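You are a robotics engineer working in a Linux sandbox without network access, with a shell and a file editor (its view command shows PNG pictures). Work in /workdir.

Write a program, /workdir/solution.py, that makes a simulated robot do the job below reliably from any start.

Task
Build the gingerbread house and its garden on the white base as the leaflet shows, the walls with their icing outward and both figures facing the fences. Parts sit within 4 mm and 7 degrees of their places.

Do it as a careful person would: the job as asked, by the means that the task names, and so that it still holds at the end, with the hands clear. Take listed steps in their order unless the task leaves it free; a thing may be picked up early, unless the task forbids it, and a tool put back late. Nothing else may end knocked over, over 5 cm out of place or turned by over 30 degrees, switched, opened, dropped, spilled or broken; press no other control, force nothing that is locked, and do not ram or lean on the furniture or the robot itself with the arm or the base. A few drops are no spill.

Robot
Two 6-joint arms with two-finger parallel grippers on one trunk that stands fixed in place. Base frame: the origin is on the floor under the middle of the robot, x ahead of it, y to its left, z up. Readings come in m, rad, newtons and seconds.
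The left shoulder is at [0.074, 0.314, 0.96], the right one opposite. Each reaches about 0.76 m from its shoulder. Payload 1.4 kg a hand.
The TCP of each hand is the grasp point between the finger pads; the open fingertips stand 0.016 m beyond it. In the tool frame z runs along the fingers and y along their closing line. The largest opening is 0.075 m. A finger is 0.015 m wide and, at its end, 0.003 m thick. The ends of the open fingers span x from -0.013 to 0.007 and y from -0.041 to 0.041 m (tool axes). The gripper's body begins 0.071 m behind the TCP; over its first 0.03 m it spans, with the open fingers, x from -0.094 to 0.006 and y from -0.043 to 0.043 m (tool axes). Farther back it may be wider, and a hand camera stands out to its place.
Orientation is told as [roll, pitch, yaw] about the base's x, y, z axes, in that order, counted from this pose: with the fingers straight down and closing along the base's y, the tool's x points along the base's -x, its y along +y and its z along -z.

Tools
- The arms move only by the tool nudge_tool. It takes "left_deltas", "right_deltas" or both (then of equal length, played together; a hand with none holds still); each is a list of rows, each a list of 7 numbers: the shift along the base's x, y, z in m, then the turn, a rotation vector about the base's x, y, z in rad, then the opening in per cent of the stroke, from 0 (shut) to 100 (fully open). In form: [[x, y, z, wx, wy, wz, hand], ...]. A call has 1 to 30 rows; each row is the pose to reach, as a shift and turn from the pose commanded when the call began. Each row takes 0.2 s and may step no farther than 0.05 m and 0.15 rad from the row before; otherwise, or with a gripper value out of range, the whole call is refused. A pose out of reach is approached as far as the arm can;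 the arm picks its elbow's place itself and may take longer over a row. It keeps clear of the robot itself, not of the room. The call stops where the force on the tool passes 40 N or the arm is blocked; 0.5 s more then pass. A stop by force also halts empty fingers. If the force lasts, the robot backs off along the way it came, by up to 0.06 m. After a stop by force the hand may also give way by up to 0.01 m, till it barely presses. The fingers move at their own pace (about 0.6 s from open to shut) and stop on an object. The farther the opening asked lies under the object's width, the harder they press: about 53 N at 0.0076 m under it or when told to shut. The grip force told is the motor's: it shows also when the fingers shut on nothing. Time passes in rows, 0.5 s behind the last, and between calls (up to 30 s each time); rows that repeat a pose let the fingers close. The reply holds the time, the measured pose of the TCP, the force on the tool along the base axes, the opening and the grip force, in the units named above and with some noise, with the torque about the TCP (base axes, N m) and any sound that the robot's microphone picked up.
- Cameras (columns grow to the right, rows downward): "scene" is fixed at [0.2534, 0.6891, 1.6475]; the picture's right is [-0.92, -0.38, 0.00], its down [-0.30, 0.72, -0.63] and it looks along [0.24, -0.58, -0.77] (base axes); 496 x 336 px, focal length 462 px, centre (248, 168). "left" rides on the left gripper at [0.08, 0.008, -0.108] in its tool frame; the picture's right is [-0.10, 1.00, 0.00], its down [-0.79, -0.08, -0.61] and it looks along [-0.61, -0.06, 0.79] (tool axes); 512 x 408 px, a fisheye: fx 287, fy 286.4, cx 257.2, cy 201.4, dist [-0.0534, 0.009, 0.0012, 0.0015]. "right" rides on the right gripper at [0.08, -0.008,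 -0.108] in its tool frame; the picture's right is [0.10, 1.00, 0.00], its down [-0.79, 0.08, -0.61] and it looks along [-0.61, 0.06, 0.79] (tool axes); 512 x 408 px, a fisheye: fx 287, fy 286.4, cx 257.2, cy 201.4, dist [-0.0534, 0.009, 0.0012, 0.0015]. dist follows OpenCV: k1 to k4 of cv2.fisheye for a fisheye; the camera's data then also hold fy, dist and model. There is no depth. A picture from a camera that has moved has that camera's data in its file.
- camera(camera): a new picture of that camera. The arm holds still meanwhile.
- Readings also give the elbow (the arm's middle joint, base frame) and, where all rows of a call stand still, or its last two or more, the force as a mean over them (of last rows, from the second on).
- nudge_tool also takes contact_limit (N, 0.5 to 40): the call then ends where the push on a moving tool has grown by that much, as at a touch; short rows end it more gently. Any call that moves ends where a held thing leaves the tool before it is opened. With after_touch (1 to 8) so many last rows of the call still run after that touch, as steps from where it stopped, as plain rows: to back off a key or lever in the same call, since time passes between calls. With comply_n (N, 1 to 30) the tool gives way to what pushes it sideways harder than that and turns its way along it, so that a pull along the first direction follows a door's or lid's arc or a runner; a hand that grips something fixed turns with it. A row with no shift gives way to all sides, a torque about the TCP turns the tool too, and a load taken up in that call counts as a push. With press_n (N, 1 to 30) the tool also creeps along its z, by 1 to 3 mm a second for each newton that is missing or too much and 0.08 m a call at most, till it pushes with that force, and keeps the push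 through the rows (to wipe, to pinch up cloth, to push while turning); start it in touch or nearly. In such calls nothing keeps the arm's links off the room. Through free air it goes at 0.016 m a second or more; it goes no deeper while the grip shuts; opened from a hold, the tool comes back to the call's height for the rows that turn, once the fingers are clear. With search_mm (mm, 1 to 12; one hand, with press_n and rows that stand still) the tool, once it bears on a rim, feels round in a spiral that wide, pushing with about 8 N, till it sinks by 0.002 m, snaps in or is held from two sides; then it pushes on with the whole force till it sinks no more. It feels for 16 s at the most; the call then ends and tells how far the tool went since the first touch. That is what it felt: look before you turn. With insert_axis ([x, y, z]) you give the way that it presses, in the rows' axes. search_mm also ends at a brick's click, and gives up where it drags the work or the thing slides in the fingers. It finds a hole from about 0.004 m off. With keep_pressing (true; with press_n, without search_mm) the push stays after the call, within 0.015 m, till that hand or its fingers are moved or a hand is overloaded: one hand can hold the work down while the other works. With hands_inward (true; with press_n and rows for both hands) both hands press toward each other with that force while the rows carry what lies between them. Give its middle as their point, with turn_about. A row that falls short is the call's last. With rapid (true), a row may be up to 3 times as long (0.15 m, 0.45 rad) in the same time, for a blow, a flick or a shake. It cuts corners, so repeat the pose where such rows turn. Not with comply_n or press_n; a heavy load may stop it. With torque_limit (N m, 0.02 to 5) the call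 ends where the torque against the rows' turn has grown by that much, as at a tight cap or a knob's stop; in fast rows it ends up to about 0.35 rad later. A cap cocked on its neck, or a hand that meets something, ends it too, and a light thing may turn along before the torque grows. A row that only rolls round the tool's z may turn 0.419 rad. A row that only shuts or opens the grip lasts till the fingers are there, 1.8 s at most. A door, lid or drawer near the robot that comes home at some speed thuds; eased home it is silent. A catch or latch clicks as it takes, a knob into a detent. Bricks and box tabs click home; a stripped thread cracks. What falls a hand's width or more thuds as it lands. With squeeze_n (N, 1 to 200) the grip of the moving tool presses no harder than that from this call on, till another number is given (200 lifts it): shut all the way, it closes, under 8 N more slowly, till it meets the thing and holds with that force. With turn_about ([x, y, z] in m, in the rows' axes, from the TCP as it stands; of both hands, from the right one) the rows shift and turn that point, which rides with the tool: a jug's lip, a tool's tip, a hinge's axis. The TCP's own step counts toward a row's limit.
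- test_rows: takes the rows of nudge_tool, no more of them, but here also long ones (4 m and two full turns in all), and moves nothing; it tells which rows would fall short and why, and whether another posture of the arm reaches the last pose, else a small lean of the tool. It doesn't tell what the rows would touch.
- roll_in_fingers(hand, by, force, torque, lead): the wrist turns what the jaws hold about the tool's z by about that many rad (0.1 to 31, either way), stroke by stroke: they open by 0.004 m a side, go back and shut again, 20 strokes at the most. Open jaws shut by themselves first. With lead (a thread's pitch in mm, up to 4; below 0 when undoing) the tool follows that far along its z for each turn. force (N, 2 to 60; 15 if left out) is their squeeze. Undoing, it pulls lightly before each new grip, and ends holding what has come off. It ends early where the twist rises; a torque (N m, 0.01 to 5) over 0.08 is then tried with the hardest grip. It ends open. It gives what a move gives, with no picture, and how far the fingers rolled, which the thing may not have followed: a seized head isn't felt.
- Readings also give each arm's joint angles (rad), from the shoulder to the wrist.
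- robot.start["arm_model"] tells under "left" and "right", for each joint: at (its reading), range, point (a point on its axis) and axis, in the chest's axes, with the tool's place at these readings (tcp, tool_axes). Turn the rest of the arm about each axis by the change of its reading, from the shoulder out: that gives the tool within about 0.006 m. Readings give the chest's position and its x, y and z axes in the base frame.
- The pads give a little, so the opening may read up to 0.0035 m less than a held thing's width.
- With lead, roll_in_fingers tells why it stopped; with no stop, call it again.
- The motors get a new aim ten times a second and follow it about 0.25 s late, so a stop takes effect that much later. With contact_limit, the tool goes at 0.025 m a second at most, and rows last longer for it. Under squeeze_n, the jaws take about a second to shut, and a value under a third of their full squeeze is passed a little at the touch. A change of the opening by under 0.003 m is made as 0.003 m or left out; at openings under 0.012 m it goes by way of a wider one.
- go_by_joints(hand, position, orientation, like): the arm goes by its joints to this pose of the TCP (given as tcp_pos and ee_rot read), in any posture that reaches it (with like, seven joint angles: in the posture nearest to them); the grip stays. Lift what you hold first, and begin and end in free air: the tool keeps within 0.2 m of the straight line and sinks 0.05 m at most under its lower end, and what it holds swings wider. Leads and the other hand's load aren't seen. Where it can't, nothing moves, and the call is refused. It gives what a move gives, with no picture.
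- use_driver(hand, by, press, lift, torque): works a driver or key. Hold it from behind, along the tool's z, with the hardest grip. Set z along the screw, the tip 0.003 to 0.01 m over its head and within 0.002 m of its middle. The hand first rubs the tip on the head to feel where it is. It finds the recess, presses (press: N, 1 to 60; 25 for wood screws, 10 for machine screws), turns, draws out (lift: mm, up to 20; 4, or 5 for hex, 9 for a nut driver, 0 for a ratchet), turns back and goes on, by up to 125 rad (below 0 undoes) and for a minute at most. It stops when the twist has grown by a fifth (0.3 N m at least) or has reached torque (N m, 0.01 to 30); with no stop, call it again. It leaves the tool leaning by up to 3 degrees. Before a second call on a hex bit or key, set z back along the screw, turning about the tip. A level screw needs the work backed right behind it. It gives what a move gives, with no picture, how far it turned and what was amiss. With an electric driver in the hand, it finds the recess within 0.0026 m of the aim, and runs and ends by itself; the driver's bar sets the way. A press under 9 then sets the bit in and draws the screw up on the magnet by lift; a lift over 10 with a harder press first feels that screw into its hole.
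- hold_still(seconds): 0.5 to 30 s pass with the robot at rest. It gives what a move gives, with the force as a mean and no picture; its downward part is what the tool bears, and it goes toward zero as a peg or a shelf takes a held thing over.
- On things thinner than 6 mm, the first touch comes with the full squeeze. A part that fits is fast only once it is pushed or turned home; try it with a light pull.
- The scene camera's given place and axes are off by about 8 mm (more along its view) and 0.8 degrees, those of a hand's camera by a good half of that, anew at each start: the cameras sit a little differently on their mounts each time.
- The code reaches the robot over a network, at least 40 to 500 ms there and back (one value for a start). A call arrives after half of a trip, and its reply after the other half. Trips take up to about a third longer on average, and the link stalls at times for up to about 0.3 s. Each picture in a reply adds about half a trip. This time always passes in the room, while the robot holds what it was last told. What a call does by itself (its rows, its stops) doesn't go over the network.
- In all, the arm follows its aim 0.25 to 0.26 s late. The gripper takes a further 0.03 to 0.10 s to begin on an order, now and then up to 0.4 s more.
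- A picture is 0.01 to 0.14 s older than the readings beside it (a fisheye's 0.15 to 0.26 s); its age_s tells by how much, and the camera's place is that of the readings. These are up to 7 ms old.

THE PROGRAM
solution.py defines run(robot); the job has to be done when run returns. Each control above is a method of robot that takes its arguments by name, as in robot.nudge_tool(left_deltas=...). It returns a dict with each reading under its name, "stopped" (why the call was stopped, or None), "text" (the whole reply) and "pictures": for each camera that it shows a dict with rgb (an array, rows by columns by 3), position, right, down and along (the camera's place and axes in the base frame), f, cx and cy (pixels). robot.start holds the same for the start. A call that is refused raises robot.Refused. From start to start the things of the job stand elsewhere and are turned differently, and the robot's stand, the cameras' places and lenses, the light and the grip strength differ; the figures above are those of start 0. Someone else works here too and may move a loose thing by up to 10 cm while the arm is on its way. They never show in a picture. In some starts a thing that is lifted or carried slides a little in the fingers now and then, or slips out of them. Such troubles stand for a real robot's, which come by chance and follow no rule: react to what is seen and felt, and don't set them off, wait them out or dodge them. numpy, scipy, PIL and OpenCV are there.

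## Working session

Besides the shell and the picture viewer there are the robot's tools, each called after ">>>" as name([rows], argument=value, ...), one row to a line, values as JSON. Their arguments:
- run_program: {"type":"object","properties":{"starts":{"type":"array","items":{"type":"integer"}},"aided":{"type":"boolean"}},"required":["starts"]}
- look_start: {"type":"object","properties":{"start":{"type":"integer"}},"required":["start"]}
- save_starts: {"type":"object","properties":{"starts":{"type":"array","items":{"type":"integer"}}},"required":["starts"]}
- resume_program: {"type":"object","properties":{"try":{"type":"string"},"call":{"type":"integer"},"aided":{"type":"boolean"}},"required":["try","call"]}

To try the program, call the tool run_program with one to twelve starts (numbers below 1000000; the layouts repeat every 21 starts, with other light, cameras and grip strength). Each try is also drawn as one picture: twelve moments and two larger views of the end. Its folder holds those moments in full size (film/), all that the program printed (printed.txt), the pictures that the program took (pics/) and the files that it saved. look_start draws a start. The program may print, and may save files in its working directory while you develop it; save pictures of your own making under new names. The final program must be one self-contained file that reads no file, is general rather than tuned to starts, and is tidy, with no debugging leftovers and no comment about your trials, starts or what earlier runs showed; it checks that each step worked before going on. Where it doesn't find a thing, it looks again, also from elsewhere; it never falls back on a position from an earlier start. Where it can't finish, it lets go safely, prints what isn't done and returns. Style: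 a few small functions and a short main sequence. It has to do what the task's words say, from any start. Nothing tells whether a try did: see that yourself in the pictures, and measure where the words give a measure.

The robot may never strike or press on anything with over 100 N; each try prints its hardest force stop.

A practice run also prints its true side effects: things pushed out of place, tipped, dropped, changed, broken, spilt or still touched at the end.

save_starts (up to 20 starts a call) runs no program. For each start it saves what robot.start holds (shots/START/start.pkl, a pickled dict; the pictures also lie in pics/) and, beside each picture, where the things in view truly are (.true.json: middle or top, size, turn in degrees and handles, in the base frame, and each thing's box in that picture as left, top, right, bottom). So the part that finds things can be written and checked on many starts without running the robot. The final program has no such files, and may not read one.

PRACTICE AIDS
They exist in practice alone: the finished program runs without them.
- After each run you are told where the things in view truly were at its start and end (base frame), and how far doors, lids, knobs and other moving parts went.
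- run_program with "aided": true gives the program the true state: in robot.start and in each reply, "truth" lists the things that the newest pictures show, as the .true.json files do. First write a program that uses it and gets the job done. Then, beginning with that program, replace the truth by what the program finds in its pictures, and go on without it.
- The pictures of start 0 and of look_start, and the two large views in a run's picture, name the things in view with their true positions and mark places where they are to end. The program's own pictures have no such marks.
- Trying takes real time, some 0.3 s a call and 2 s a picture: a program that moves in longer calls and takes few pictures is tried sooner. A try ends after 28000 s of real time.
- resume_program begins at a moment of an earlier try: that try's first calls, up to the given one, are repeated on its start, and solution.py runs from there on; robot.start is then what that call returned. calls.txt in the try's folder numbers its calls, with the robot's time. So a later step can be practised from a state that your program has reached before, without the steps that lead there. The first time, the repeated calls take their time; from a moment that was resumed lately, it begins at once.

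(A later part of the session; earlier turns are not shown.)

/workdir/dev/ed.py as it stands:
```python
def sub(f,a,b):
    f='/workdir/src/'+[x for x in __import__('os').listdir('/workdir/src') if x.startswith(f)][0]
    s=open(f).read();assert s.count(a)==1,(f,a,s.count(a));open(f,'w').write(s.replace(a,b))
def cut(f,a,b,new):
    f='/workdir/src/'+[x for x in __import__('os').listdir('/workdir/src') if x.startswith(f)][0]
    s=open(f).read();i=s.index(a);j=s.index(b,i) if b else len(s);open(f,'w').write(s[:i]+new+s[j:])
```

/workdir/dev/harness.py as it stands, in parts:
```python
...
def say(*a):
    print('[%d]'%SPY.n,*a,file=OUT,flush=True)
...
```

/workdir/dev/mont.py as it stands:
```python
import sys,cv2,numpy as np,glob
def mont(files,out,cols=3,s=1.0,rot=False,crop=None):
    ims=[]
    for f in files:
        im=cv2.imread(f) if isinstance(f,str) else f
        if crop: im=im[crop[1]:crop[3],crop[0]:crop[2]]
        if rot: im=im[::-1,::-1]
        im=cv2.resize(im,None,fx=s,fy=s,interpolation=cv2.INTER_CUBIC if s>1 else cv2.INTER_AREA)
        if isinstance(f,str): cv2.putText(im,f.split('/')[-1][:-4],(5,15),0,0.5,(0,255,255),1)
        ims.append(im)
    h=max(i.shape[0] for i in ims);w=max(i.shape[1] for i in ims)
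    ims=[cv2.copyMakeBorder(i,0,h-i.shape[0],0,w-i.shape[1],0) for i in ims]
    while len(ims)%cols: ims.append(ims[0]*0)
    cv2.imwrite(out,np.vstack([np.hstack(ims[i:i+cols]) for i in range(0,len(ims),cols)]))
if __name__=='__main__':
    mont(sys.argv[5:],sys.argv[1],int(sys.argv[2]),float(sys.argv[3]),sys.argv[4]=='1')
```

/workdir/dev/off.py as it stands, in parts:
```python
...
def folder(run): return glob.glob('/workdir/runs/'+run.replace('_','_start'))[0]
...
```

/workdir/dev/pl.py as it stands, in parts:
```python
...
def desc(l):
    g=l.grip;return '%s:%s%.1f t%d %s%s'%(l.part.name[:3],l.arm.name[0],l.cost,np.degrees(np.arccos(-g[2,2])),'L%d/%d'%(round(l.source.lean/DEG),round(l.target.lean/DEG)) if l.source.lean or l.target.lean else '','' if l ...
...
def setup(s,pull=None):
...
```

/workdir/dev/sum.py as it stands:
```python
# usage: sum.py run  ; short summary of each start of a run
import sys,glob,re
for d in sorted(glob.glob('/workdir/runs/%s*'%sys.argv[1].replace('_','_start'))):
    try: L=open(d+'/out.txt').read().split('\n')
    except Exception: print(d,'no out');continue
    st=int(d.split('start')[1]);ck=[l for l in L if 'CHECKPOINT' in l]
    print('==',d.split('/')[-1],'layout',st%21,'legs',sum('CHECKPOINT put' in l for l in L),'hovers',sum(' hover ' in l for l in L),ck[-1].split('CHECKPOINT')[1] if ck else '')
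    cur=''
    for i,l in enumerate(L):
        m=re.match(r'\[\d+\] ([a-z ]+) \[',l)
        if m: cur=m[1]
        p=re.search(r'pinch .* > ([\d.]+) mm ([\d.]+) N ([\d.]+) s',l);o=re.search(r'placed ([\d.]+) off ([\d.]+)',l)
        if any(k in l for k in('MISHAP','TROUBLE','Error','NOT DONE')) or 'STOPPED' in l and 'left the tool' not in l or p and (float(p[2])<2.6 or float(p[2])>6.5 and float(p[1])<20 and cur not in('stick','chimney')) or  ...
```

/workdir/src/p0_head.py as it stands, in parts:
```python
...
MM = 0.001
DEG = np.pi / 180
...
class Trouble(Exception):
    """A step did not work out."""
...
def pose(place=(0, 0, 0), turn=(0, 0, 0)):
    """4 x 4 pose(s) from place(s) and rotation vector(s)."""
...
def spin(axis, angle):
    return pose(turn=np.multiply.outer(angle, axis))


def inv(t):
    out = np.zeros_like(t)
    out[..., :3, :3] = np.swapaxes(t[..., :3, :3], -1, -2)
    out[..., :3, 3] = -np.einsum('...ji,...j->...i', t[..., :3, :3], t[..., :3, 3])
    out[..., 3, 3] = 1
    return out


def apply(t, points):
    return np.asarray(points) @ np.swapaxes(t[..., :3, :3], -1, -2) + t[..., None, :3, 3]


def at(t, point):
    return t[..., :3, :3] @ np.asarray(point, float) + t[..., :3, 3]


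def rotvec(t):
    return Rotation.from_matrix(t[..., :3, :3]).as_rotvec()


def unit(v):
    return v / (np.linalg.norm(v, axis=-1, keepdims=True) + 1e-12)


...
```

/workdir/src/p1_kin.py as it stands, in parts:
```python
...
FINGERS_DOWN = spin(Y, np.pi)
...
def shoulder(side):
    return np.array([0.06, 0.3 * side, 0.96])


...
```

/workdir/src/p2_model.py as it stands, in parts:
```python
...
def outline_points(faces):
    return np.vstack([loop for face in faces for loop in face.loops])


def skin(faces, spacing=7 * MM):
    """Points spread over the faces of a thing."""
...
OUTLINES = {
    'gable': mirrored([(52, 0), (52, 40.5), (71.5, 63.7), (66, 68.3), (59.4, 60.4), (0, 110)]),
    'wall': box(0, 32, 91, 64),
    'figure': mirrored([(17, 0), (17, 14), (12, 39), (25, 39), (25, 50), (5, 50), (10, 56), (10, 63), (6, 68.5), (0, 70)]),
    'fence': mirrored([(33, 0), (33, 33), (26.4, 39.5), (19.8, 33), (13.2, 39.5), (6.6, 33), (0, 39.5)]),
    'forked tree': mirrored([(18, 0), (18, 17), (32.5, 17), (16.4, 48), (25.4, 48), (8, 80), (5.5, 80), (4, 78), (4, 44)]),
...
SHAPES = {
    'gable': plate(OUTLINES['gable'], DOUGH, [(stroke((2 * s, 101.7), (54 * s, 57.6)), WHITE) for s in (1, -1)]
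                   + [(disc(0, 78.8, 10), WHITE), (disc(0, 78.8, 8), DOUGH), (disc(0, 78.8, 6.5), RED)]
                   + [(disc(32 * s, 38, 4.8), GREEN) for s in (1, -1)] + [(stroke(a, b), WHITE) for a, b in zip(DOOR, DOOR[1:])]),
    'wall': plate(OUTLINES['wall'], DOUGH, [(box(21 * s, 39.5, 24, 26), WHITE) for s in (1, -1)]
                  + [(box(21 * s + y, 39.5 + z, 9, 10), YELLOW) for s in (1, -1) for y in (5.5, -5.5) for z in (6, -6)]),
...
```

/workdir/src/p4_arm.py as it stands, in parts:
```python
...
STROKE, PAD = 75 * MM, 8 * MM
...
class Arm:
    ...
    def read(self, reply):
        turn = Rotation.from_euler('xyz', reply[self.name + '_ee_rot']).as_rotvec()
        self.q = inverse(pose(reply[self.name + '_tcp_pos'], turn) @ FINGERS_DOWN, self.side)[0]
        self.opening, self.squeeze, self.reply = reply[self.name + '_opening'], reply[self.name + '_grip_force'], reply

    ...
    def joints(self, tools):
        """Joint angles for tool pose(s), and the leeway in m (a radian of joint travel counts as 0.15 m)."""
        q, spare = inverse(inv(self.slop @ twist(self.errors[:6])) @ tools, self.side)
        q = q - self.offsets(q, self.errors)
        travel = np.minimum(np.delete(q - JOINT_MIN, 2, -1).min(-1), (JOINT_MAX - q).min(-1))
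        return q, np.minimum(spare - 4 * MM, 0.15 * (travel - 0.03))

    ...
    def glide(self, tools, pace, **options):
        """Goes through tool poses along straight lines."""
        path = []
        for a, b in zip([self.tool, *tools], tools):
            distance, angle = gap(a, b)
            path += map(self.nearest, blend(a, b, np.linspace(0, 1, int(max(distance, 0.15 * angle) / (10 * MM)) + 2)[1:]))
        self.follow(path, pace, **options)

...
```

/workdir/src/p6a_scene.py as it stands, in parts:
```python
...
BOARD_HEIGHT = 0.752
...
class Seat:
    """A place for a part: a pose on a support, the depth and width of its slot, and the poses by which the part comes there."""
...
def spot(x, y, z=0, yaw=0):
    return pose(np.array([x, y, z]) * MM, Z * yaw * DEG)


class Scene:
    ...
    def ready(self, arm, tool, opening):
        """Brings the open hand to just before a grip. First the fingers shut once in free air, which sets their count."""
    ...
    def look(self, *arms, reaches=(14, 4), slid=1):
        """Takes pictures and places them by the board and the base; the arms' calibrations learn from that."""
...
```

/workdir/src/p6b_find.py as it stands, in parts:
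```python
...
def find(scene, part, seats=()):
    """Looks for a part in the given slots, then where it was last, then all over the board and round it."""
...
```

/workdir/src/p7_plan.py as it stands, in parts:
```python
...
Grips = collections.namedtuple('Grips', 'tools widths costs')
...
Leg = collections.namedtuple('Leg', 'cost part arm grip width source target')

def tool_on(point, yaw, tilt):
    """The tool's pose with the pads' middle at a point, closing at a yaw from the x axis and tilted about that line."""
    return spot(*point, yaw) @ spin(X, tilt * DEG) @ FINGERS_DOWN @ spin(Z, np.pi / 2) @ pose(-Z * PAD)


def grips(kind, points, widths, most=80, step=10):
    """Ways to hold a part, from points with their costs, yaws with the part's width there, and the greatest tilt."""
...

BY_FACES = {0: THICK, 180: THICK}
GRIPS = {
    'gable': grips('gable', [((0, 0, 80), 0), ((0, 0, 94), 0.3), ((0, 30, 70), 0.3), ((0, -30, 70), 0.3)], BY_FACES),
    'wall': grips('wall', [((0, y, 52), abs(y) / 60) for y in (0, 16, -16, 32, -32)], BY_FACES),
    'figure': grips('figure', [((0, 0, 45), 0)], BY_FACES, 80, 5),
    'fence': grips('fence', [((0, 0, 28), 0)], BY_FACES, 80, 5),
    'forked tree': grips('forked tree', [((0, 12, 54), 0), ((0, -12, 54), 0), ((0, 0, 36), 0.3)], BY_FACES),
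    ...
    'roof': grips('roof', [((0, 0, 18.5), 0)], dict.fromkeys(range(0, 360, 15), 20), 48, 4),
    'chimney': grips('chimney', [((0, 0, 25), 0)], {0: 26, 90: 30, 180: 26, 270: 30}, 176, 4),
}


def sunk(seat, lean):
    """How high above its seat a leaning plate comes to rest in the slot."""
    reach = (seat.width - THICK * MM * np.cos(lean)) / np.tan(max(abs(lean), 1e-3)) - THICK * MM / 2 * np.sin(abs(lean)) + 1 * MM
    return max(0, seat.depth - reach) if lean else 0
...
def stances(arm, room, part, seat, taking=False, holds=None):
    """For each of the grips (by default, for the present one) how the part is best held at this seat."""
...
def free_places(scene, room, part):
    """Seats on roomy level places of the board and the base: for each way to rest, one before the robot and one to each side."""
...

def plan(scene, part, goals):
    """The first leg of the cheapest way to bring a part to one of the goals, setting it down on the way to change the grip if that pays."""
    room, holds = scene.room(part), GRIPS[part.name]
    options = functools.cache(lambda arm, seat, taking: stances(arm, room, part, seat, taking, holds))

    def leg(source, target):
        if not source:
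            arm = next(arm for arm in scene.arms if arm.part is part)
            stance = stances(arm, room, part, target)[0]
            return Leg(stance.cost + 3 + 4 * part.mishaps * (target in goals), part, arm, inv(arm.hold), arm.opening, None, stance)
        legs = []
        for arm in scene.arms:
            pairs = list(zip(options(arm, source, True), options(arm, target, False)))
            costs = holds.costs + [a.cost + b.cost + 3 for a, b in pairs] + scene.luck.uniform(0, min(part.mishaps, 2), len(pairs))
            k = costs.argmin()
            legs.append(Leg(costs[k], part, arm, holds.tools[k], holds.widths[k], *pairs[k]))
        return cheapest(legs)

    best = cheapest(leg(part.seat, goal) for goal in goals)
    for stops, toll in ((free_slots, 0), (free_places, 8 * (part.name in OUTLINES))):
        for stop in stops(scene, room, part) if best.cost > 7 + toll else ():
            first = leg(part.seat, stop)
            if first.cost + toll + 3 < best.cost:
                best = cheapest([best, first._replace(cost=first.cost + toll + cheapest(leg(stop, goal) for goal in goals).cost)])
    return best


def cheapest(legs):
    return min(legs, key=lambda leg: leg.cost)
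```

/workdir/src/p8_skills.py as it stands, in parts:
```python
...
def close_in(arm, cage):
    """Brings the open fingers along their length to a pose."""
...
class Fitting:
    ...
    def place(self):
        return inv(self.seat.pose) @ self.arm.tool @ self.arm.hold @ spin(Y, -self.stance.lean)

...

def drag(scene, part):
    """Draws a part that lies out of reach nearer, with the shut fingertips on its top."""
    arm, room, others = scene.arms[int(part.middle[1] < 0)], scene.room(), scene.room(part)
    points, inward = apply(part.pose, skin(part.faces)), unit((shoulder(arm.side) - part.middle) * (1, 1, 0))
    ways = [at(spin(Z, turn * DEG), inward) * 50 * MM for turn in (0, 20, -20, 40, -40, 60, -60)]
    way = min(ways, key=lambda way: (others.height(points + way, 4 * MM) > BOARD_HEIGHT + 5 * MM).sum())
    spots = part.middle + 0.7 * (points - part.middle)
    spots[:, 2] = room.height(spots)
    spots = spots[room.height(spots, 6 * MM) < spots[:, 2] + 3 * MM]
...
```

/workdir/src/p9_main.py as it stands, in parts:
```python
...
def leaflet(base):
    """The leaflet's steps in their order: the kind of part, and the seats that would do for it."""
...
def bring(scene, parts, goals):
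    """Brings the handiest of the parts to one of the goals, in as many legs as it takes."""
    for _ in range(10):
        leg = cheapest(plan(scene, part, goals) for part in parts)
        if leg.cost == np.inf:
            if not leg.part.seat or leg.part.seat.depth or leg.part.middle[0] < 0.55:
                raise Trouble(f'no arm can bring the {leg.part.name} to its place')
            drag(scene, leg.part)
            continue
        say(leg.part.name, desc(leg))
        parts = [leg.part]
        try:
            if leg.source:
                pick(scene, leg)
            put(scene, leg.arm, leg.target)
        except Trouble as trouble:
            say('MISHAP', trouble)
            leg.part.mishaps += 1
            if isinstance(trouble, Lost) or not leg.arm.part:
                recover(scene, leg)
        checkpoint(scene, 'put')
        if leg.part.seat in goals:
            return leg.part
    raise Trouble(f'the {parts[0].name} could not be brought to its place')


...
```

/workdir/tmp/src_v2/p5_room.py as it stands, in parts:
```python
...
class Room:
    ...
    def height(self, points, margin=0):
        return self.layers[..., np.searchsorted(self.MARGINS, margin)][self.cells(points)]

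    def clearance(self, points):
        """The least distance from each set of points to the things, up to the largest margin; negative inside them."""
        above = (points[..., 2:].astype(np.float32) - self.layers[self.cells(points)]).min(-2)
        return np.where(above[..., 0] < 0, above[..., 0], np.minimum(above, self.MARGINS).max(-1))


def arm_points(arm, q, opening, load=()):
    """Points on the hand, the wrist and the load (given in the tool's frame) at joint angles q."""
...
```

```bash
cd /workdir; cat dev/base.py; cat > tmp/t5.py <<'E'
exec(open('/workdir/dev/pl.py').read())
def cat(*G): return Grips(*[np.concatenate(x) for x in zip(*G)])
G0=GRIPS['chimney']
G1=cat(grips('chimney',[((x,0,z),0.5) for x in(-6,0,6) for z in (17,25)],{90:30,270:30},176,4))
for s,dx,dy in((15,0,0),(15,-.012,0),(15,.01,0),(12,0,0),(12,-.017,0),(12,0.005,0)):
    S=setup(s);p=S.parts[13];p.pose=pose((dx,dy,0))@p.pose;p.seat=Seat(S.board,inv(S.board.pose)@p.pose);goals=leaflet(S.base)[6][1]
    for k,r in enumerate(S.parts[11:13]): r.seat=leaflet(S.base)[4+k][1][0];r.pose=r.seat.pose
    room=S.room(p);print(s,p.middle*1e3,p.pose[:3,:3].round(1).T.tolist())
    for nm,G in(('G0',G0),('G1',G1)):
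      for yaws,rolls in(((0,10,-10,20,-20,30,-30),(0,)),((0,10,-10,20,-20,30,-30,40,-40),(0,)),((0,10,-10,20,-20,30,-30),(0,15,-15)),((0,10,-10,20,-20,30,-30),(0,15,-15,25,-25))):
        def slants(part,seat,taking):
            middle=pose(part.points.mean(0))
            return [(0,middle@spin(seat.up,a*DEG)@spin(Z,b*DEG)@inv(middle),(a/12)**2+(b/12)**2) for a in yaws for b in rolls]
        st=stances(S.arms[1],room,p,p.seat,True,G)
        c=np.array([x.cost for x in st]);k=c.argmin();t=p.pose@G.tools[k]
        print('  ',nm,max(yaws),max(rolls),(c<99).sum(),'%.1f'%c[k],*((at(G.tools[k],Z*PAD)*1e3,'tilt %.0f'%np.degrees(np.arccos(-t[2,2])),rotvec(st[k].slant)/DEG) if c[k]<99 else ()))
E
time python3 tmp/t5.py
```

```text
import sys,pickle,json,glob,os,time
for f in [os.path.basename(f)[:-3] for f in sorted(glob.glob("/workdir/src/p*.py"))]: exec(compile(open(f'/workdir/src/{f}.py').read().replace('        self.colour = np.array(colour, np.float32)','        self.colour = np.array(colour, np.float32);self.corners=[corners,*holes]'),f,'exec'))
sys.path.insert(0,'/workdir/dev')
from mont import mont
np.set_printoptions(precision=1,suppress=True,linewidth=200)
def toolof(r,n): return pose(r[n+'_tcp_pos'],Rotation.from_euler('xyz',r[n+'_ee_rot']).as_rotvec())@FINGERS_DOWN
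ORG={0:(.61,.05),1:(.51,-.1),2:(.46,-.1),3:(.56,-.05),4:(.56,-.05),5:(.61,0),6:(.46,-.05),7:(.46,-.05),8:(.56,0),9:(.61,-.1),10:(.56,-.05),11:(.46,0),12:(.56,-.05),13:(.61,.05),14:(.51,0),15:(.51,.1),16:(.61,0),17:(.56,0),18:(.51,-.05),19:(.51,-.1)}
MOUNT={'left':pose(np.array([79.9,7.7,-106.75])*MM,np.array([-496.7,-547.4,1601.8])*MM),'right':pose(np.array([79.9,-7.2,-106.7])*MM,np.array([-533.8,-483.7,1415.2])*MM)}
def load(f):
    p=json.load(open(f[:-4]+'.json'));p['rgb']=cv2.imread(f)[...,::-1];return View(p)
def kit(start):
    K=pose((*ORG[start%21],0.752))
    return [Body('board',BOARD,K),Body('base',BASE,K)]+[Body(k,SHAPES[k],K@pose((x*MM,y*MM,0))) for k,x,y in RACKED]
def overlay(view,bodies,s=2,rot=True,gain=1.0):
    c,d,o=render(view,bodies)
    im=cv2.resize(np.clip(view.rgb*180*gain,0,255).astype(np.uint8),None,fx=s,fy=s,interpolation=cv2.INTER_CUBIC)
    c=cv2.resize(c,im.shape[1::-1],interpolation=cv2.INTER_NEAREST)
    e=np.zeros(im.shape[:2],bool);e[:,:-1]|=abs(np.diff(c,axis=1)).sum(2)>0.03;e[:-1]|=abs(np.diff(c,axis=0)).sum(2)>0.03
    im[e]=im[e]*0.4+np.array((0,255,255))*0.6
    im=im[...,::-1]
    return np.ascontiguousarray(im[::-1,::-1] if rot and view.dist is not None else im)
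def rect(view,o,a,b,ra,rb,res,step=10):
    A,B=np.meshgrid(np.arange(ra[0],ra[1],res),np.arange(rb[0],rb[1],res))
    P=np.array(o)+(A[...,None]*np.array(a)+B[...,None]*np.array(b))*MM
    uv=view.project(P.reshape(-1,3)).reshape(*A.shape,2).astype(np.float32)
    im=np.clip(cv2.remap(view.rgb*180,uv[...,0],uv[...,1],cv2.INTER_CUBIC),0,255).astype(np.uint8)[...,::-1].copy();ov=im.copy()
    for v in np.arange(np.ceil(ra[0]/step)*step,ra[1],step):
        x=int(round((v-ra[0])/res));cv2.line(ov,(x,0),(x,im.shape[0]),(255,255,0),1);cv2.putText(im,'%d'%v,(x+2,12),0,0.38,(255,255,255),1)
    for v in np.arange(np.ceil(rb[0]/step)*step,rb[1],step):
        y=int(round((v-rb[0])/res));cv2.line(ov,(0,y),(im.shape[1],y),(255,255,0),1);cv2.putText(im,'%d'%v,(2,y-2),0,0.38,(255,255,255),1)
    return cv2.addWeighted(im,0.75,ov,0.25,0)
def scatter(x,y,c=None,size=(300,220),title=''):
    im=np.full((size[1],size[0],3),255,np.uint8);x=np.array(x,float);y=np.array(y,float)
    x0,x1,y0,y1=x.min(),x.max()+1e-9,y.min(),y.max()+1e-9
    for i in range(len(x)):
        cv2.circle(im,(int(15+(x[i]-x0)/(x1-x0)*(size[0]-30)),int(size[1]-20-(y[i]-y0)/(y1-y0)*(size[1]-40))),3,(0,0,255) if c is not None and c[i]>0 else (255,0,0),-1)
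    cv2.putText(im,'%s y %.1f..%.1f'%(title,y0,y1),(4,12),0,0.42,(0,0,0),1);cv2.putText(im,'x %.2f..%.2f'%(x0,x1),(4,size[1]-4),0,0.42,(0,0,0),1);cv2.rectangle(im,(0,0),(size[0]-1,size[1]-1),(0,0,0))
    return im
15 [685. -91. 753.] [[0.0, -0.0, -1.0], [0.9, 0.5, 0.0], [0.5, -0.9, 0.0]]
   G0 30 0 0 inf
   G0 40 0 0 inf
   G0 30 15 0 inf
   G0 30 25 0 inf
   G1 30 0 0 inf
   G1 40 0 0 inf
   G1 30 15 0 inf
   G1 30 25 0 inf
15 [673. -91. 753.] [[0.0, -0.0, -1.0], [0.9, 0.5, 0.0], [0.5, -0.9, 0.0]]
   G0 30 0 0 inf
   G0 40 0 0 inf
   G0 30 15 0 inf
   G0 30 25 0 inf
   G1 30 0 0 inf
   G1 40 0 0 inf
   G1 30 15 0 inf
   G1 30 25 0 inf
15 [695. -91. 753.] [[0.0, -0.0, -1.0], [0.9, 0.5, 0.0], [0.5, -0.9, 0.0]]
   G0 30 0 0 inf
   G0 40 0 0 inf
   G0 30 15 0 inf
   G0 30 25 0 inf
   G1 30 0 0 inf
   G1 40 0 0 inf
   G1 30 15 0 inf
   G1 30 25 0 inf
12 [ 734. -185.  753.] [[0.0, 0.0, -1.0], [0.0, 1.0, 0.0], [1.0, 0.0, 0.0]]
   G0 30 0 0 inf
   G0 40 0 0 inf
   G0 30 15 0 inf
   G0 30 25 0 inf
   G1 30 0 0 inf
   G1 40 0 0 inf
   G1 30 15 0 inf
   G1 30 25 0 inf
12 [ 717. -185.  753.] [[0.0, 0.0, -1.0], [0.0, 1.0, 0.0], [1.0, 0.0, 0.0]]
   G0 30 0 0 inf
   G0 40 0 0 inf
   G0 30 15 0 inf
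   G0 30 25 0 inf
   G1 30 0 3 4.6 [-6.  0. 25.] tilt 46 [-20.   0.   0.]
   G1 40 0 3 4.6 [-6.  0. 25.] tilt 46 [-20.   0.   0.]
   G1 30 15 3 4.6 [-6.  0. 25.] tilt 46 [-20.   0.   0.]
   G1 30 25 3 4.6 [-6.  0. 25.] tilt 46 [-20.   0.   0.]
12 [ 739. -185.  753.] [[0.0, 0.0, -1.0], [0.0, 1.0, 0.0], [1.0, 0.0, 0.0]]
   G0 30 0 0 inf
   G0 40 0 0 inf
   G0 30 15 0 inf
   G0 30 25 0 inf
   G1 30 0 0 inf
   G1 40 0 0 inf
   G1 30 15 0 inf
   G1 30 25 0 inf
real	0m33.099s
user	0m32.286s
sys	0m0.808s
```

```bash
cd /workdir; ls runs | tail -25 | tr '\n' ' '; ls runs/036_start219 | head -20; python3 dev/sum.py 036 | cut -c1-150 | head -90
```

```text
031_start11 031_start13 031_start7 031_start8 032_start0 032_start11 033_start32 033_start53 033_start74 034_start11 035_start11 036_start210 036_start211 036_start213 036_start215 036_start217 036_start218 036_start219 036_start223 036_start224 036_start229 037_start12 037_start13 037_start15 037_start16 calls.txt
ck_155.pkl
ck_276.pkl
ck_28.pkl
ck_307.pkl
ck_336.pkl
ck_40.pkl
ck_58.pkl
ck_89.pkl
film
film.png
log.pkl
out.txt
pics
printed.txt
solution.py
== 036_start210 layout 0 legs 16 hovers 47  put real 3076 cpu 366 clock 2131
      look [75]   placed 0.83 off 0.75 [ 2.6 -0.9  0.7] [-0.7  0.8  0.6] | est-true [ 2.5 10.2  0.7] yaw 1.3 tilt 1/0
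      cage [92]   pinch 21.1 > 16.1 mm 34.0 N 1.3 s  
      cage [144]   pinch 40.0 > 7.8 mm 10.0 N 1.3 s  
      look [324] TROUBLE no arm can bring the roof to its place
      hover [398] MISHAP the chimney does not go into its place
      look [441]   placed 0.08 off 0.28 [-0.5 -0.9  0.4] [-0.1 -0.2 -0.3] | est-true [ 1.7  9.  93.6] yaw -0.2 tilt 0/0
      look [446]   placed 0.07 off 2.94 [-9.8 -7.   0.8] [0.5 1.3 3.9] | est-true [10.4 15.8 94. ] yaw 4.0 tilt 1/0
      look [446] MISHAP the chimney is lost
      look [508] TROUBLE the chimney was not found
== 036_start211 layout 1 legs 17 hovers 35  put real 2462 cpu 239 clock 1759
      look [360]   placed 0.72 off 1.14 [4.6 0.1 1.4] [-0.7 -0.7  0.3] | est-true [0.2 0.4 0.6] yaw -1.7 tilt 1/0
      look [365]   placed 0.77 off 1.30 [5.6 0.  0.3] [-1.2 -1.4 -0.4] | est-true [ 1.3  0.5 -0.5] yaw -2.4 tilt 2/0
== 036_start213 layout 3 legs 18 hovers 40  put real 2781 cpu 295 clock 1879
      cage [79]   pinch 21.0 > 16.1 mm 35.4 N 0.9 s  
      down [372] MISHAP the wall does not go into its place
== 036_start215 layout 5 legs 4 hovers 16  put real 700 cpu 70 clock 451
      cage [50]   pinch 21.2 > 12.2 mm 0.5 N 1.0 s  
      cage [67]   pinch 29.0 > 7.6 mm 8.3 N 1.0 s  
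      cage [104]   pinch 40.0 > 7.6 mm 9.7 N 1.0 s  
      look [125]   placed 0.82 off 0.83 [ 0.4 -0.6 -1. ] [-0.3 -3.9 -0.4] | est-true [-1.  -8.4 -1.1] yaw -1.3 tilt 4/4
      look [130]   placed 0.64 off 0.87 [ 0.4  1.5 -3.5] [ 0.3 -3.8  0.3] | est-true [-1.4 -7.8 -3.6] yaw -0.5 tilt 4/4
      hover [262] MISHAP the wall does not go into its place
      hover [263] STOPPED stopped in row 30 (right hand): the arm was blocked; the commanded pose is now the measured one
      hover [263] TROUBLE the right arm was stopped: stopped in row 30 (right hand): the arm was blocked; the commanded pose is now the measur
== 036_start217 layout 7 legs 15 hovers 21  put real 1719 cpu 194 clock 1137
      look [249]   placed 0.74 off 0.80 [3.3 0.2 1. ] [ 0.7 -0.9  0.9] | est-true [ 1.2 -6.7  0.2] yaw 1.2 tilt 1/0
      look [254]   placed 0.64 off 0.80 [3.2 0.6 1.3] [ 1.7 -1.   0.1] | est-true [ 0.8 -6.6  0.5] yaw 0.6 tilt 2/0
      look [483]   placed 0.34 off 0.22 [ 0.1  0.  -1.5] [-0.5  1.4  0.2] | est-true [ 2.6 -7.6 -1.5] yaw 0.7 tilt 2/0
      look [488]   placed 0.25 off 0.67 [-0.7 -0.1  2.7] [ 0.7  1.6 -0.2] | est-true [ 1.8 -8.9  2.6] yaw 0.3 tilt 2/0
      look [488] MISHAP the fence is lost
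== 036_start218 layout 8 legs 15 hovers 33  put real 2049 cpu 222 clock 1368
      cage [48]   pinch 21.1 > 16.0 mm 26.3 N 1.2 s  
      hover [508] MISHAP the stick does not go into its place
      look [525]   placed 0.10 off 0.17 [ 0.   0.4 -0. ] [-0.5 -0.1  0. ] | est-true [-27.2   7.7  29. ] yaw -9.5 tilt 0/90
      look [531]   placed 0.10 off 0.77 [ 2.1 -0.7  1.8] [-1.   0.7  0.2] | est-true [-25.5   5.7  30.8] yaw -9.3 tilt 1/90
      look [531] TROUBLE the stick is lost
== 036_start219 layout 9 legs 5 hovers 26  put real 1439 cpu 140 clock 884
      cage [49]   pinch 21.0 > 16.1 mm 32.4 N 1.1 s  
      look [137]   placed 0.08 off 1.33 [ 0.1 -0.3  1. ] [ 0.3 -5.6  0.1] | est-true [70.2  3.1 38.7] yaw 3.2 tilt 6/90
      look [142]   placed 0.05 off 2.02 [ 9.8 -1.5  4.9] [ 1.3 -4.   0.1] | est-true [58.3  4.8 42.8] yaw 3.0 tilt 4/90
      look [142] MISHAP the gable is lost
      look [155] TROUBLE no arm can bring the gable to its place
      down [262] MISHAP the gable does not go into its place
      down [433] MISHAP the wall does not go into its place
      down [433] TROUBLE there is no place to set the wall down
== 036_start223 layout 13 legs 1 hovers 19  put real 481 cpu 53 clock 332
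      cage [52]   pinch 20.9 > 12.2 mm 0.4 N 0.8 s  
      look [107]   placed 0.04 off 0.67 [ 0.1 -0.2 -3. ] [ 0.1 -2.9 -0.1] | est-true [18.9 18.8 34.9] yaw 14.8 tilt 3/90
      look [112]   placed 0.06 off 3.59 [1.5 2.9 7.9] [  2.2 -15.4  -0.2] | est-true [30.7 18.4 43.8] yaw 14.3 tilt 16/90
      look [112] MISHAP the gable is lost
      look [129] TROUBLE no arm can bring the gable to its place
      cage [140]   pinch 38.0 > 7.4 mm 7.8 N 1.0 s  
      down [244] MISHAP the gable does not go into its place
      down [342] TROUBLE the gable does not go into its place
== 036_start224 layout 14 legs 8 hovers 30  put real 1194 cpu 136 clock 763
      cage [262]   pinch 39.9 > 18.5 mm 2.4 N 1.0 s  
      hover [357] MISHAP the chimney does not go into its place
      hover [402] TROUBLE the chimney does not go into its place
== 036_start229 layout 19 legs 0 hovers 6  near real 171 cpu 27 clock 126
      hover [95] MISHAP the gable is lost
      look [175] TROUBLE the gable was not found
      look ValueError: min() iterable argument is empty
```

```bash
cd /workdir; cp -r src tmp/src_v3; cat > tmp/ed1.py <<'E'
exec(open('/workdir/dev/ed.py').read())
cut('p8','def drag(scene, part):',None,'''def rake(scene, part):
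    """Draws a part that lies out of reach nearer, with the shut fingers hooked over its top."""
    arm, room, others = scene.arms[int(part.middle[1] < 0)], scene.room(), scene.room(part)
    points, inward = apply(part.pose, skin(part.faces)), unit((shoulder(arm.side) - part.middle) * (1, 1, 0))
    ways = [at(spin(Z, turn * DEG), inward) for turn in (0, 15, -15, 30, -30)]
    way = min(ways, key=lambda way: (others.height(points + way * 40 * MM, 4 * MM) > BOARD_HEIGHT + 5 * MM).sum())
    top, heading = points[points[:, 2] > points[:, 2].max() - 4 * MM].mean(0), np.degrees(np.arctan2(way[1], way[0]))
    for tilt, behind, yaw in itertools.product(range(30, 64, 3), np.arange(16, 49, 4) * MM, (0, 180)):
        start = pose(top - way * behind - Z * 10 * MM, np.cross(Z, way) * tilt * DEG) @ tool_on((0, 0, 7), heading + yaw, 0)
        path = [pose(Z * 14 * MM) @ start, start, pose(way * 60 * MM) @ start]
        q, leeway = arm.joints(np.array(path))
        hands = arm_points(arm, q, 0)
        if leeway.min() > 0 and min(room.clearance(hands[1]), others.clearance(hands[2])) > 2 * MM:
            break
    else:
        raise Trouble(f'the {part.name} is out of reach')
    say('rake', tilt, behind / MM, yaw, way, q[1] * 10, leeway / MM)
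    scene.ready(arm, path[0], 0)
    scene.look(arm)
    close_in(arm, path[0])
    arm.glide(path + [pose(Z * 30 * MM) @ path[-1]], 0.12)
    part.pose = pose(way * 40 * MM) @ part.pose
    find(scene, part)
''')
cut('p7','def tool_on(','BY_FACES =','''def tool_on(point, yaw, tilt, pitch=0):
    """The tool's pose with the pads' middle at a point, closing at a yaw and a pitch from the x axis and tilted about that line."""
    return spot(*point, yaw) @ spin(Y, pitch * DEG) @ spin(X, tilt * DEG) @ FINGERS_DOWN @ spin(Z, np.pi / 2) @ pose(-Z * PAD)


def grips(kind, points, widths, most=80, step=10):
    """Ways to hold a part, from points with their costs, yaws (or yaws and pitches) with the part's width there, and the greatest tilt."""
    found, outline = [], outline_points(SHAPES[kind])
    for (point, cost), (line, width), tilt in itertools.product(points, widths.items(), range(-most, most + 1, step)):
        yaw, *pitch = np.atleast_1d(line)
        tool = tool_on(point, yaw, tilt, *pitch)
        x, _, z = apply(inv(tool), outline).T
        if ((z > -55 * MM) | (x > 15 * MM) & (z > -85 * MM)).all():
            found.append((tool, width * MM, cost + 0.6 * (tilt / 60) ** 2 + 0.1 * tool[2, 0]))
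    return Grips(*map(np.array, zip(*found)))


''')
sub('p7',"""176, 4),
}
""","""176, 4),
}
RIM_GRIPS = {
    'chimney': [grips('chimney', [((x, 0, z), 0) for x in (7, -7) for z in (11, 18)], {90: 29, 270: 29}, 178, 3),
                grips('chimney', [((x, y, 20), 0) for x in (5, -5) for y in (12, -12)], {(0, 90): 40, (0, -90): 40}, 178, 3)],
}
""")
cut('p7','def plan(scene, part, goals):','def cheapest(','''def legs_by(scene, room, part, holds):
    """Gives a function that finds the cheapest leg between two seats with one of these grips, or from no seat with the present one."""
    options = functools.cache(lambda arm, seat, taking: stances(arm, room, part, seat, taking, holds))

    def leg(source, target):
        if not source:
            arm = next(arm for arm in scene.arms if arm.part is part)
            stance = stances(arm, room, part, target)[0]
            return Leg(stance.cost + 3, part, arm, inv(arm.hold), arm.opening, None, stance)
        legs = []
        for arm in scene.arms:
            taken = options(arm, source, True)
            given = options(arm, target, False) if min(stance.cost for stance in taken) < np.inf else taken
            costs = holds.costs + [a.cost + b.cost + 3 for a, b in zip(taken, given)] + scene.luck.uniform(0, min(part.mishaps, 2), len(taken))
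            k = costs.argmin()
            legs.append(Leg(costs[k], part, arm, holds.tools[k], holds.widths[k], taken[k], given[k]))
        return cheapest(legs)

    return leg


def plan(scene, part, goals):
    """The first leg of the cheapest way to bring a part to one of the goals, setting it down on the way to change the grip if that pays.

    Where there is no such way, any leg will do that takes the part by its rim to a free place.
    """
    room = scene.room(part)
    leg = legs_by(scene, room, part, GRIPS[part.name])
    best = cheapest(leg(part.seat, goal) for goal in goals)
    best = best._replace(cost=best.cost + 4 * part.mishaps * (not part.seat))
    for stops, toll in ((free_slots, 0), (free_places, 8 * (part.name in OUTLINES))):
        for stop in stops(scene, room, part) if best.cost > 7 + toll else ():
            first = leg(part.seat, stop)
            if first.cost + toll + 3 < best.cost:
                best = cheapest([best, first._replace(cost=first.cost + toll + cheapest(leg(stop, goal) for goal in goals).cost)])
    if best.cost == np.inf and part.seat:
        stops = free_places(scene, room, part)
        for leg in (legs_by(scene, room, part, holds) for holds in RIM_GRIPS.get(part.name, ())):
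            best = cheapest([best] + [leg(part.seat, stop) for stop in stops])
    return best


''')
sub('p9','drag(scene, leg.part)','rake(scene, leg.part)')
E
python3 tmp/ed1.py; cat > tmp/t6.py <<'E'
exec(open('/workdir/dev/pl.py').read())
for s,dx,dy in((15,0,0),(15,.01,0),(12,0,0),(12,0.005,0)):
    S=setup(s);p=S.parts[13];p.pose=pose((dx,dy,0))@p.pose;p.seat=Seat(S.board,inv(S.board.pose)@p.pose);goals=leaflet(S.base)[6][1]
    for k,r in enumerate(S.parts[11:13]): r.seat=leaflet(S.base)[4+k][1][0];r.pose=r.seat.pose
    for _ in range(3):
        t0=time.time();l=plan(S,p,goals)
        if l.cost==np.inf: print(s,dx,'FAIL');break
        print(s,dx,'%.0fs'%(time.time()-t0),desc(l),at(l.grip,Z*PAD)*1e3,l.width,rotvec(l.source.slant)/DEG,l.source.cost,l.target.cost,flush=True)
        p.seat=l.target.seat;p.pose=p.seat.pose
        if p.seat in goals: break
E
time python3 tmp/t6.py
```

```text
15 0 16s chi:r7.5 t90 >[ -64. -184.] [ -5. -12.  20.] 0.04 [10.  0. -0.] 1.1944444444444446 0.1940515637397766
15 0 6s chi:r8.3 t88  [ 0.  0. 25.] 0.03 [0. 0. 0.] 4.102175647282054 0.0
15 0.01 15s chi:r6.6 t90 >[ -64. -184.] [ -5. -12.  20.] 0.04 [0. 0. 0.] 0.3112673949817883 0.1940515637397766
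15 0.01 8s chi:r8.3 t88  [ 0.  0. 25.] 0.03 [0. 0. 0.] 4.102175647282054 0.0
12 0 15s chi:r10.5 t136 >[-80.  80.] [-7.  0. 11.] 0.029 [-20.   0.   0.] 4.448174723664113 0.0
12 0 17s chi:r14.2 t92 >[ -66. -137.] [ 0.  0. 25.] 0.03 [20.  0. -0.] 4.173423150392253 0.6025586128234863
12 0 1s chi:r4.9 t84  [ 0.  0. 25.] 0.03 [0. 0. 0.] 0.794396162033081 0.0
12 0.005 13s chi:r17.0 t136 >[-80.  80.] [-7.  0. 11.] 0.029 [-20.   0.   0.] 11.015063699432101 0.0
12 0.005 15s chi:r14.2 t92 >[ -66. -137.] [ 0.  0. 25.] 0.03 [20.  0. -0.] 4.173423150392253 0.6025586128234863
12 0.005 1s chi:r4.9 t84  [ 0.  0. 25.] 0.03 [0. 0. 0.] 0.794396162033081 0.0
real	1m48.264s
user	1m45.057s
sys	0m3.331s
```

```bash
cd /workdir; grep -h "pinch" runs/03[3-7]*/out.txt | awk '$5>22 {print $3,$5,$7}' | sort -k2 -n | tr '\n' ';'; echo; cat > tmp/f1.py <<'E'
exec(open('/workdir/dev/off.py').read())
import sys
for run in('037_12','037_15'):
    print(run);os.system("grep -n 'guess\|FOUND\|CHECK' %s/out.txt | cut -c1-150 | tail -42"%folder(run))
E
python3 tmp/f1.py 2>&1 | tail -70
```

```text
45.7 25.3 13.6;52.3 25.4 16.3;45.8 25.5 10.5;45.8 25.5 13.5;45.8 25.5 14.8;46.4 25.6 8.2;49.9 29.4 8.7;50.0 29.4 9.2;50.2 29.4 12.9;50.4 29.4 14.5;50.0 29.5 9.1;49.5 29.6 10.9;50.0 29.7 8.7;
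94:[83]   guess 0.17 [ 150.6 -134.2   28.3] [-162.8  -76.8   -0. ] | est-true [-35.8 -11.2   7.3] yaw -32.0 tilt 180/90
95:[83]   guess 0.17 [ 150.6 -134.2   28.3] [-76.8 162.8   0. ] | est-true [-35.8 -11.2   7.3] yaw -32.0 tilt 180/90
96:[83]   guess 0.21 [ 153.7 -129.3   28.6] [-113.6 -139.6   -0.1] | est-true [-32.3  -6.5   7.6] yaw 19.2 tilt 180/90
97:[83]   guess 0.21 [ 153.7 -129.3   28.6] [-139.6  113.6    0. ] | est-true [-32.3  -6.5   7.6] yaw 19.2 tilt 180/90
100:[87]   guess 0.08 [ 98.3 -66.4  37.1] [  19.3 -117.1 -117.1] | est-true [-89.   79.   36.1] yaw 26.2 tilt 90/90
101:[87]   guess 0.09 [ 130.  -113.7   15.1] [   4.9 -125.  -124.9] | est-true [-55.4  30.5  14.1] yaw 12.0 tilt 90/90
102:[87]   guess 0.06 [ 77.9 -41.1  37.3] [84.2 37.9 37.9] | est-true [-88.4  72.   36.3] yaw -34.0 tilt 90/90
103:[87]   guess 0.14 [ 84.  -37.7  62. ] [177.4  30.3  -0.1] | est-true [-96.3  89.2  41. ] yaw 26.9 tilt 180/90
104:[87]   guess 0.14 [ 84.  -37.7  62. ] [  30.3 -177.4    0. ] | est-true [-96.3  89.2  41. ] yaw 26.9 tilt 180/90
105:[87]   guess 0.09 [115.2 -68.6  35.2] [-112.7   26.3  112.6] | est-true [-84.4  66.4  34.2] yaw 33.1 tilt 90/90
106:[87]   guess 0.09 [ 83.4 -41.8  62. ] [139.5 113.7   0.1] | est-true [-97.1  85.1  41. ] yaw -4.2 tilt 180/90
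107:[87]   guess 0.09 [ 83.4 -41.8  62. ] [-113.7  139.5   -0. ] | est-true [-97.1  85.1  41. ] yaw -4.2 tilt 180/90
108:[87]   guess 0.13 [106.5 -59.3  36.8] [ 56.6 -86.3 -86.2] | est-true [-93.   75.4  35.8] yaw -16.1 tilt 90/90
109:[87]   guess 0.03 [ 115.3 -112.4   13.1] [-14.7  89.1  14.7] | est-true [-50.3  18.   12.1] yaw -35.2 tilt 90/90
112:[94]   guess 0.05 [ 99.5 320.5   9.9] [ 0.  -0.  46.6] | est-true [-58.8 445.7  28.9] yaw -35.9 tilt 0/90
113:[94]   guess 0.05 [ 99.5 320.5   9.9] [   0.1    0.1 -133.4] | est-true [-58.8 445.7  28.9] yaw -35.9 tilt 0/90
114:[94]   guess 0.00 [ 96.5 320.9  10. ] [ 0.   0.  93.5] | est-true [-61.8 446.3  29. ] yaw 11.0 tilt 0/90
115:[94]   guess 0.00 [ 96.5 320.9  10. ] [ -0.    0.  -86.5] | est-true [-61.8 446.3  29. ] yaw 11.0 tilt 0/90
116:[94]   guess 0.00 [ 96.1 320.9   9.9] [ -0.    0.  168.8] | est-true [-62.2 446.4  28.9] yaw -3.7 tilt 0/90
117:[94]   guess 0.00 [ 96.1 320.9   9.9] [ -0.   -0.  -11.2] | est-true [-62.2 446.4  28.9] yaw -3.7 tilt 0/90
126:[113]   guess 0.17 [ 51.4 230.7  50.1] [-179.9   -6.4   -0. ] | est-true [-112.4  359.1   29.1] yaw 11.6 tilt 180/90
127:[113]   guess 0.17 [ 51.4 230.7  50.1] [ -6.4 179.9   0.1] | est-true [-112.4  359.1   29.1] yaw 11.6 tilt 180/90
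128:[113]   guess 0.11 [ 48.8 231.   50.1] [-100.2 -149.5   -0. ] | est-true [-115.   359.6   29.1] yaw 29.8 tilt 180/90
129:[113]   guess 0.11 [ 48.8 231.   50.1] [-149.5  100.2    0. ] | est-true [-115.   359.6   29.1] yaw 29.8 tilt 180/90
130:[113]   guess 0.10 [147.6 -70.3   3. ] [89.3 13.3 13.3] | est-true [-30.2  33.3   2. ] yaw 24.4 tilt 90/90
131:[113]   guess 0.08 [ 42.2 210.9  25.3] [ 14.9 119.7 119.7] | est-true [-116.6  358.9   24.3] yaw -6.7 tilt 90/90
61:[71]   guess 0.18 [ 162.9 -195.8   28.5] [-165.6   70.4   -0.1] | est-true [-13.9   2.4   7.5] yaw 15.2 tilt 180/90
62:[71]   guess 0.14 [ 172.8 -207.6    3.3] [ 44.7 -98.4 -98.2] | est-true [-19.1   3.8   2.3] yaw 20.2 tilt 90/90
63:[71]   guess 0.15 [ 136.7 -193.3    3.2] [76.7 56.2 56.1] | est-true [-21.   -1.2   2.2] yaw 43.7 tilt 90/90
64:[71]   guess 0.22 [ 154.6 -193.9   28.3] [-126.4 -128.1   -0. ] | est-true [-22.2   4.2   7.3] yaw -28.0 tilt 180/90
65:[71]   guess 0.22 [ 154.6 -193.9   28.3] [-128.1  126.4    0. ] | est-true [-22.2   4.2   7.3] yaw -28.0 tilt 180/90
66:[71]   guess 0.16 [ 171.1 -195.6    3.2] [ 74.8 -60.3 -60.1] | est-true [-25.3  -1.7   2.1] yaw -16.5 tilt 90/90
71:[80]   guess 0.04 [ 97.8 -23.5  22.1] [ 0.   0.  -0.4] | est-true [-79.8 174.4  41.1] yaw -29.1 tilt 0/90
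72:[80]   guess 0.04 [ 97.8 -23.5  22.1] [  0.   -0.  179.6] | est-true [-79.8 174.4  41.1] yaw -29.1 tilt 0/90
73:[80]   guess 0.02 [ 95.2 -16.1  22. ] [-0.  -0.  89.8] | est-true [-82.5 181.8  41. ] yaw -28.9 tilt 0/90
74:[80]   guess 0.02 [ 95.2 -16.1  22. ] [  0.   -0.  -90.2] | est-true [-82.5 181.8  41. ] yaw -28.9 tilt 0/90
77:[87]   guess 0.54 [ 155.2 -202.5    2.7] [53.4 89.7 89.9] | est-true [-4.1  5.4  1.8] yaw -0.1 tilt 90/90
78:[87]   guess 0.32 [ 189.4 -185.7    1.4] [ 111.5   28.1 -111.4] | est-true [-5.1  3.1  0.4] yaw -19.9 tilt 90/90
79:[87]   guess 0.30 [ 186.8 -185.2    3. ] [ 80.5 -47.7 -47.8] | est-true [-7.5  3.4  2. ] yaw -0.1 tilt 90/90
80:[87]   guess 0.71 [ 157.5 -203.1    1.3] [-22.3  87.9  22.4] | est-true [-1.8  4.8  0.3] yaw -8.3 tilt 90/90
81:[87]   guess 0.10 [ 151.4 -189.9    2.9] [75.3 59.  58.9] | est-true [-6.   3.5  1.9] yaw -42.6 tilt 90/90
82:[87]   guess 0.15 [ 165.3 -194.1   27.9] [ -57.1 -170.6    0.1] | est-true [-11.6   4.1   6.9] yaw 24.3 tilt 180/90
83:[87]   guess 0.15 [ 165.3 -194.1   27.9] [170.6 -57.2  -0.1] | est-true [-11.6   4.1   6.9] yaw 24.3 tilt 180/90
84:[87]   guess 0.10 [ 186.9 -195.6    3.1] [ 62.5 -78.9 -78.8] | est-true [-9.4  7.2  2.1] yaw -41.9 tilt 90/90
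85:[87]   guess 0.10 [ 164.7 -190.7   28. ] [142.1 110.4  -0.1] | est-true [-12.2   7.5   7. ] yaw -43.0 tilt 180/90
86:[87]   guess 0.10 [ 164.7 -190.7   28. ] [ 110.4 -142.1    0.1] | est-true [-12.2   7.5   7. ] yaw -43.0 tilt 180/90
88:[87] CHECKPOINT dragged real 394 cpu 83 clock 307
97:[101]   guess 0.48 [ 153.9 -213.2    3.4] [52.5 90.5 90.6] | est-true [-3.5  5.9  2.5] yaw 1.0 tilt 90/90
98:[101]   guess 0.15 [ 155.6 -200.1   27.8] [167.3  66.2  -0. ] | est-true [-19.2   9.    6.8] yaw 14.4 tilt 180/90
99:[101]   guess 0.15 [ 155.6 -200.1   27.8] [  66.2 -167.4    0.1] | est-true [-19.2   9.    6.8] yaw 14.4 tilt 180/90
100:[101]   guess 0.17 [ 158.5 -200.3   28.1] [ 72.9 164.6  -0. ] | est-true [-16.3   8.9   7.1] yaw 13.5 tilt 180/90
101:[101]   guess 0.17 [ 158.5 -200.3   28.1] [164.6 -72.9   0. ] | est-true [-16.3   8.9   7.1] yaw 13.5 tilt 180/90
102:[101]   guess 0.16 [ 183.2 -197.2    3.6] [ 75.1 -59.2 -59.1] | est-true [-11.    7.3   2.6] yaw -15.1 tilt 90/90
103:[101]   guess 0.16 [ 173.6 -218.9    3.2] [  41.2 -101.3 -101.3] | est-true [-15.1   4.6   2.2] yaw 15.5 tilt 90/90
104:[101]   guess 0.23 [ 152.9 -202.1   27.9] [-180.     1.1    0. ] | est-true [-21.9   7.    6.9] yaw -29.4 tilt 180/90
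105:[101]   guess 0.23 [ 152.9 -202.1   27.9] [  -1.1 -180.    -0. ] | est-true [-21.9   7.    6.9] yaw -29.4 tilt 180/90
106:[101]   guess 0.15 [ 160.7 -198.4   28.2] [-125.7 -128.7    0.3] | est-true [-14.2  10.7   7.2] yaw -27.4 tilt 180/90
109:[105]   guess 0.53 [ 153.3 -212.9    4. ] [52.5 90.4 90.4] | est-true [-4.1  6.2  3. ] yaw 0.8 tilt 90/90
110:[105]   guess 0.19 [ 154.2 -199.9   27.6] [-166.2  -69.    -0. ] | est-true [-20.6   9.3   6.6] yaw 16.4 tilt 180/90
111:[105]   guess 0.19 [ 154.2 -199.9   27.6] [-69.  166.2   0.1] | est-true [-20.6   9.3   6.6] yaw 16.4 tilt 180/90
112:[105]   guess 0.17 [ 158.4 -201.3   28.1] [ 69.6 166.    0.1] | est-true [-16.3   7.9   7.1] yaw 15.8 tilt 180/90
113:[105]   guess 0.17 [ 158.4 -201.3   28.1] [-165.9   69.6   -0.1] | est-true [-16.3   7.9   7.1] yaw 15.8 tilt 180/90
114:[105]   guess 0.27 [ 184.2 -196.1    4.3] [ 79.3 -50.1 -50. ] | est-true [-8.6  4.5  3.3] yaw -3.2 tilt 90/90
115:[105]   guess 0.13 [ 172.7 -218.4    3.3] [  41.7 -100.9 -101. ] | est-true [-16.2   5.    2.3] yaw 16.1 tilt 90/90
116:[105]   guess 0.10 [ 157.  -193.8   27.7] [179.8   0.3  -0.1] | est-true [-17.8  15.3   6.7] yaw -28.5 tilt 180/90
117:[105]   guess 0.10 [ 157.  -193.8   27.7] [   0.3 -179.9    0.3] | est-true [-17.8  15.3   6.7] yaw -28.5 tilt 180/90
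118:[105]   guess 0.13 [ 144.9 -191.     3.1] [85.1 34.6 34.7] | est-true [-15.9   3.9   2.1] yaw 15.6 tilt 90/90
120:[105] CHECKPOINT dragged real 455 cpu 104 clock 367
037_12
037_15
```

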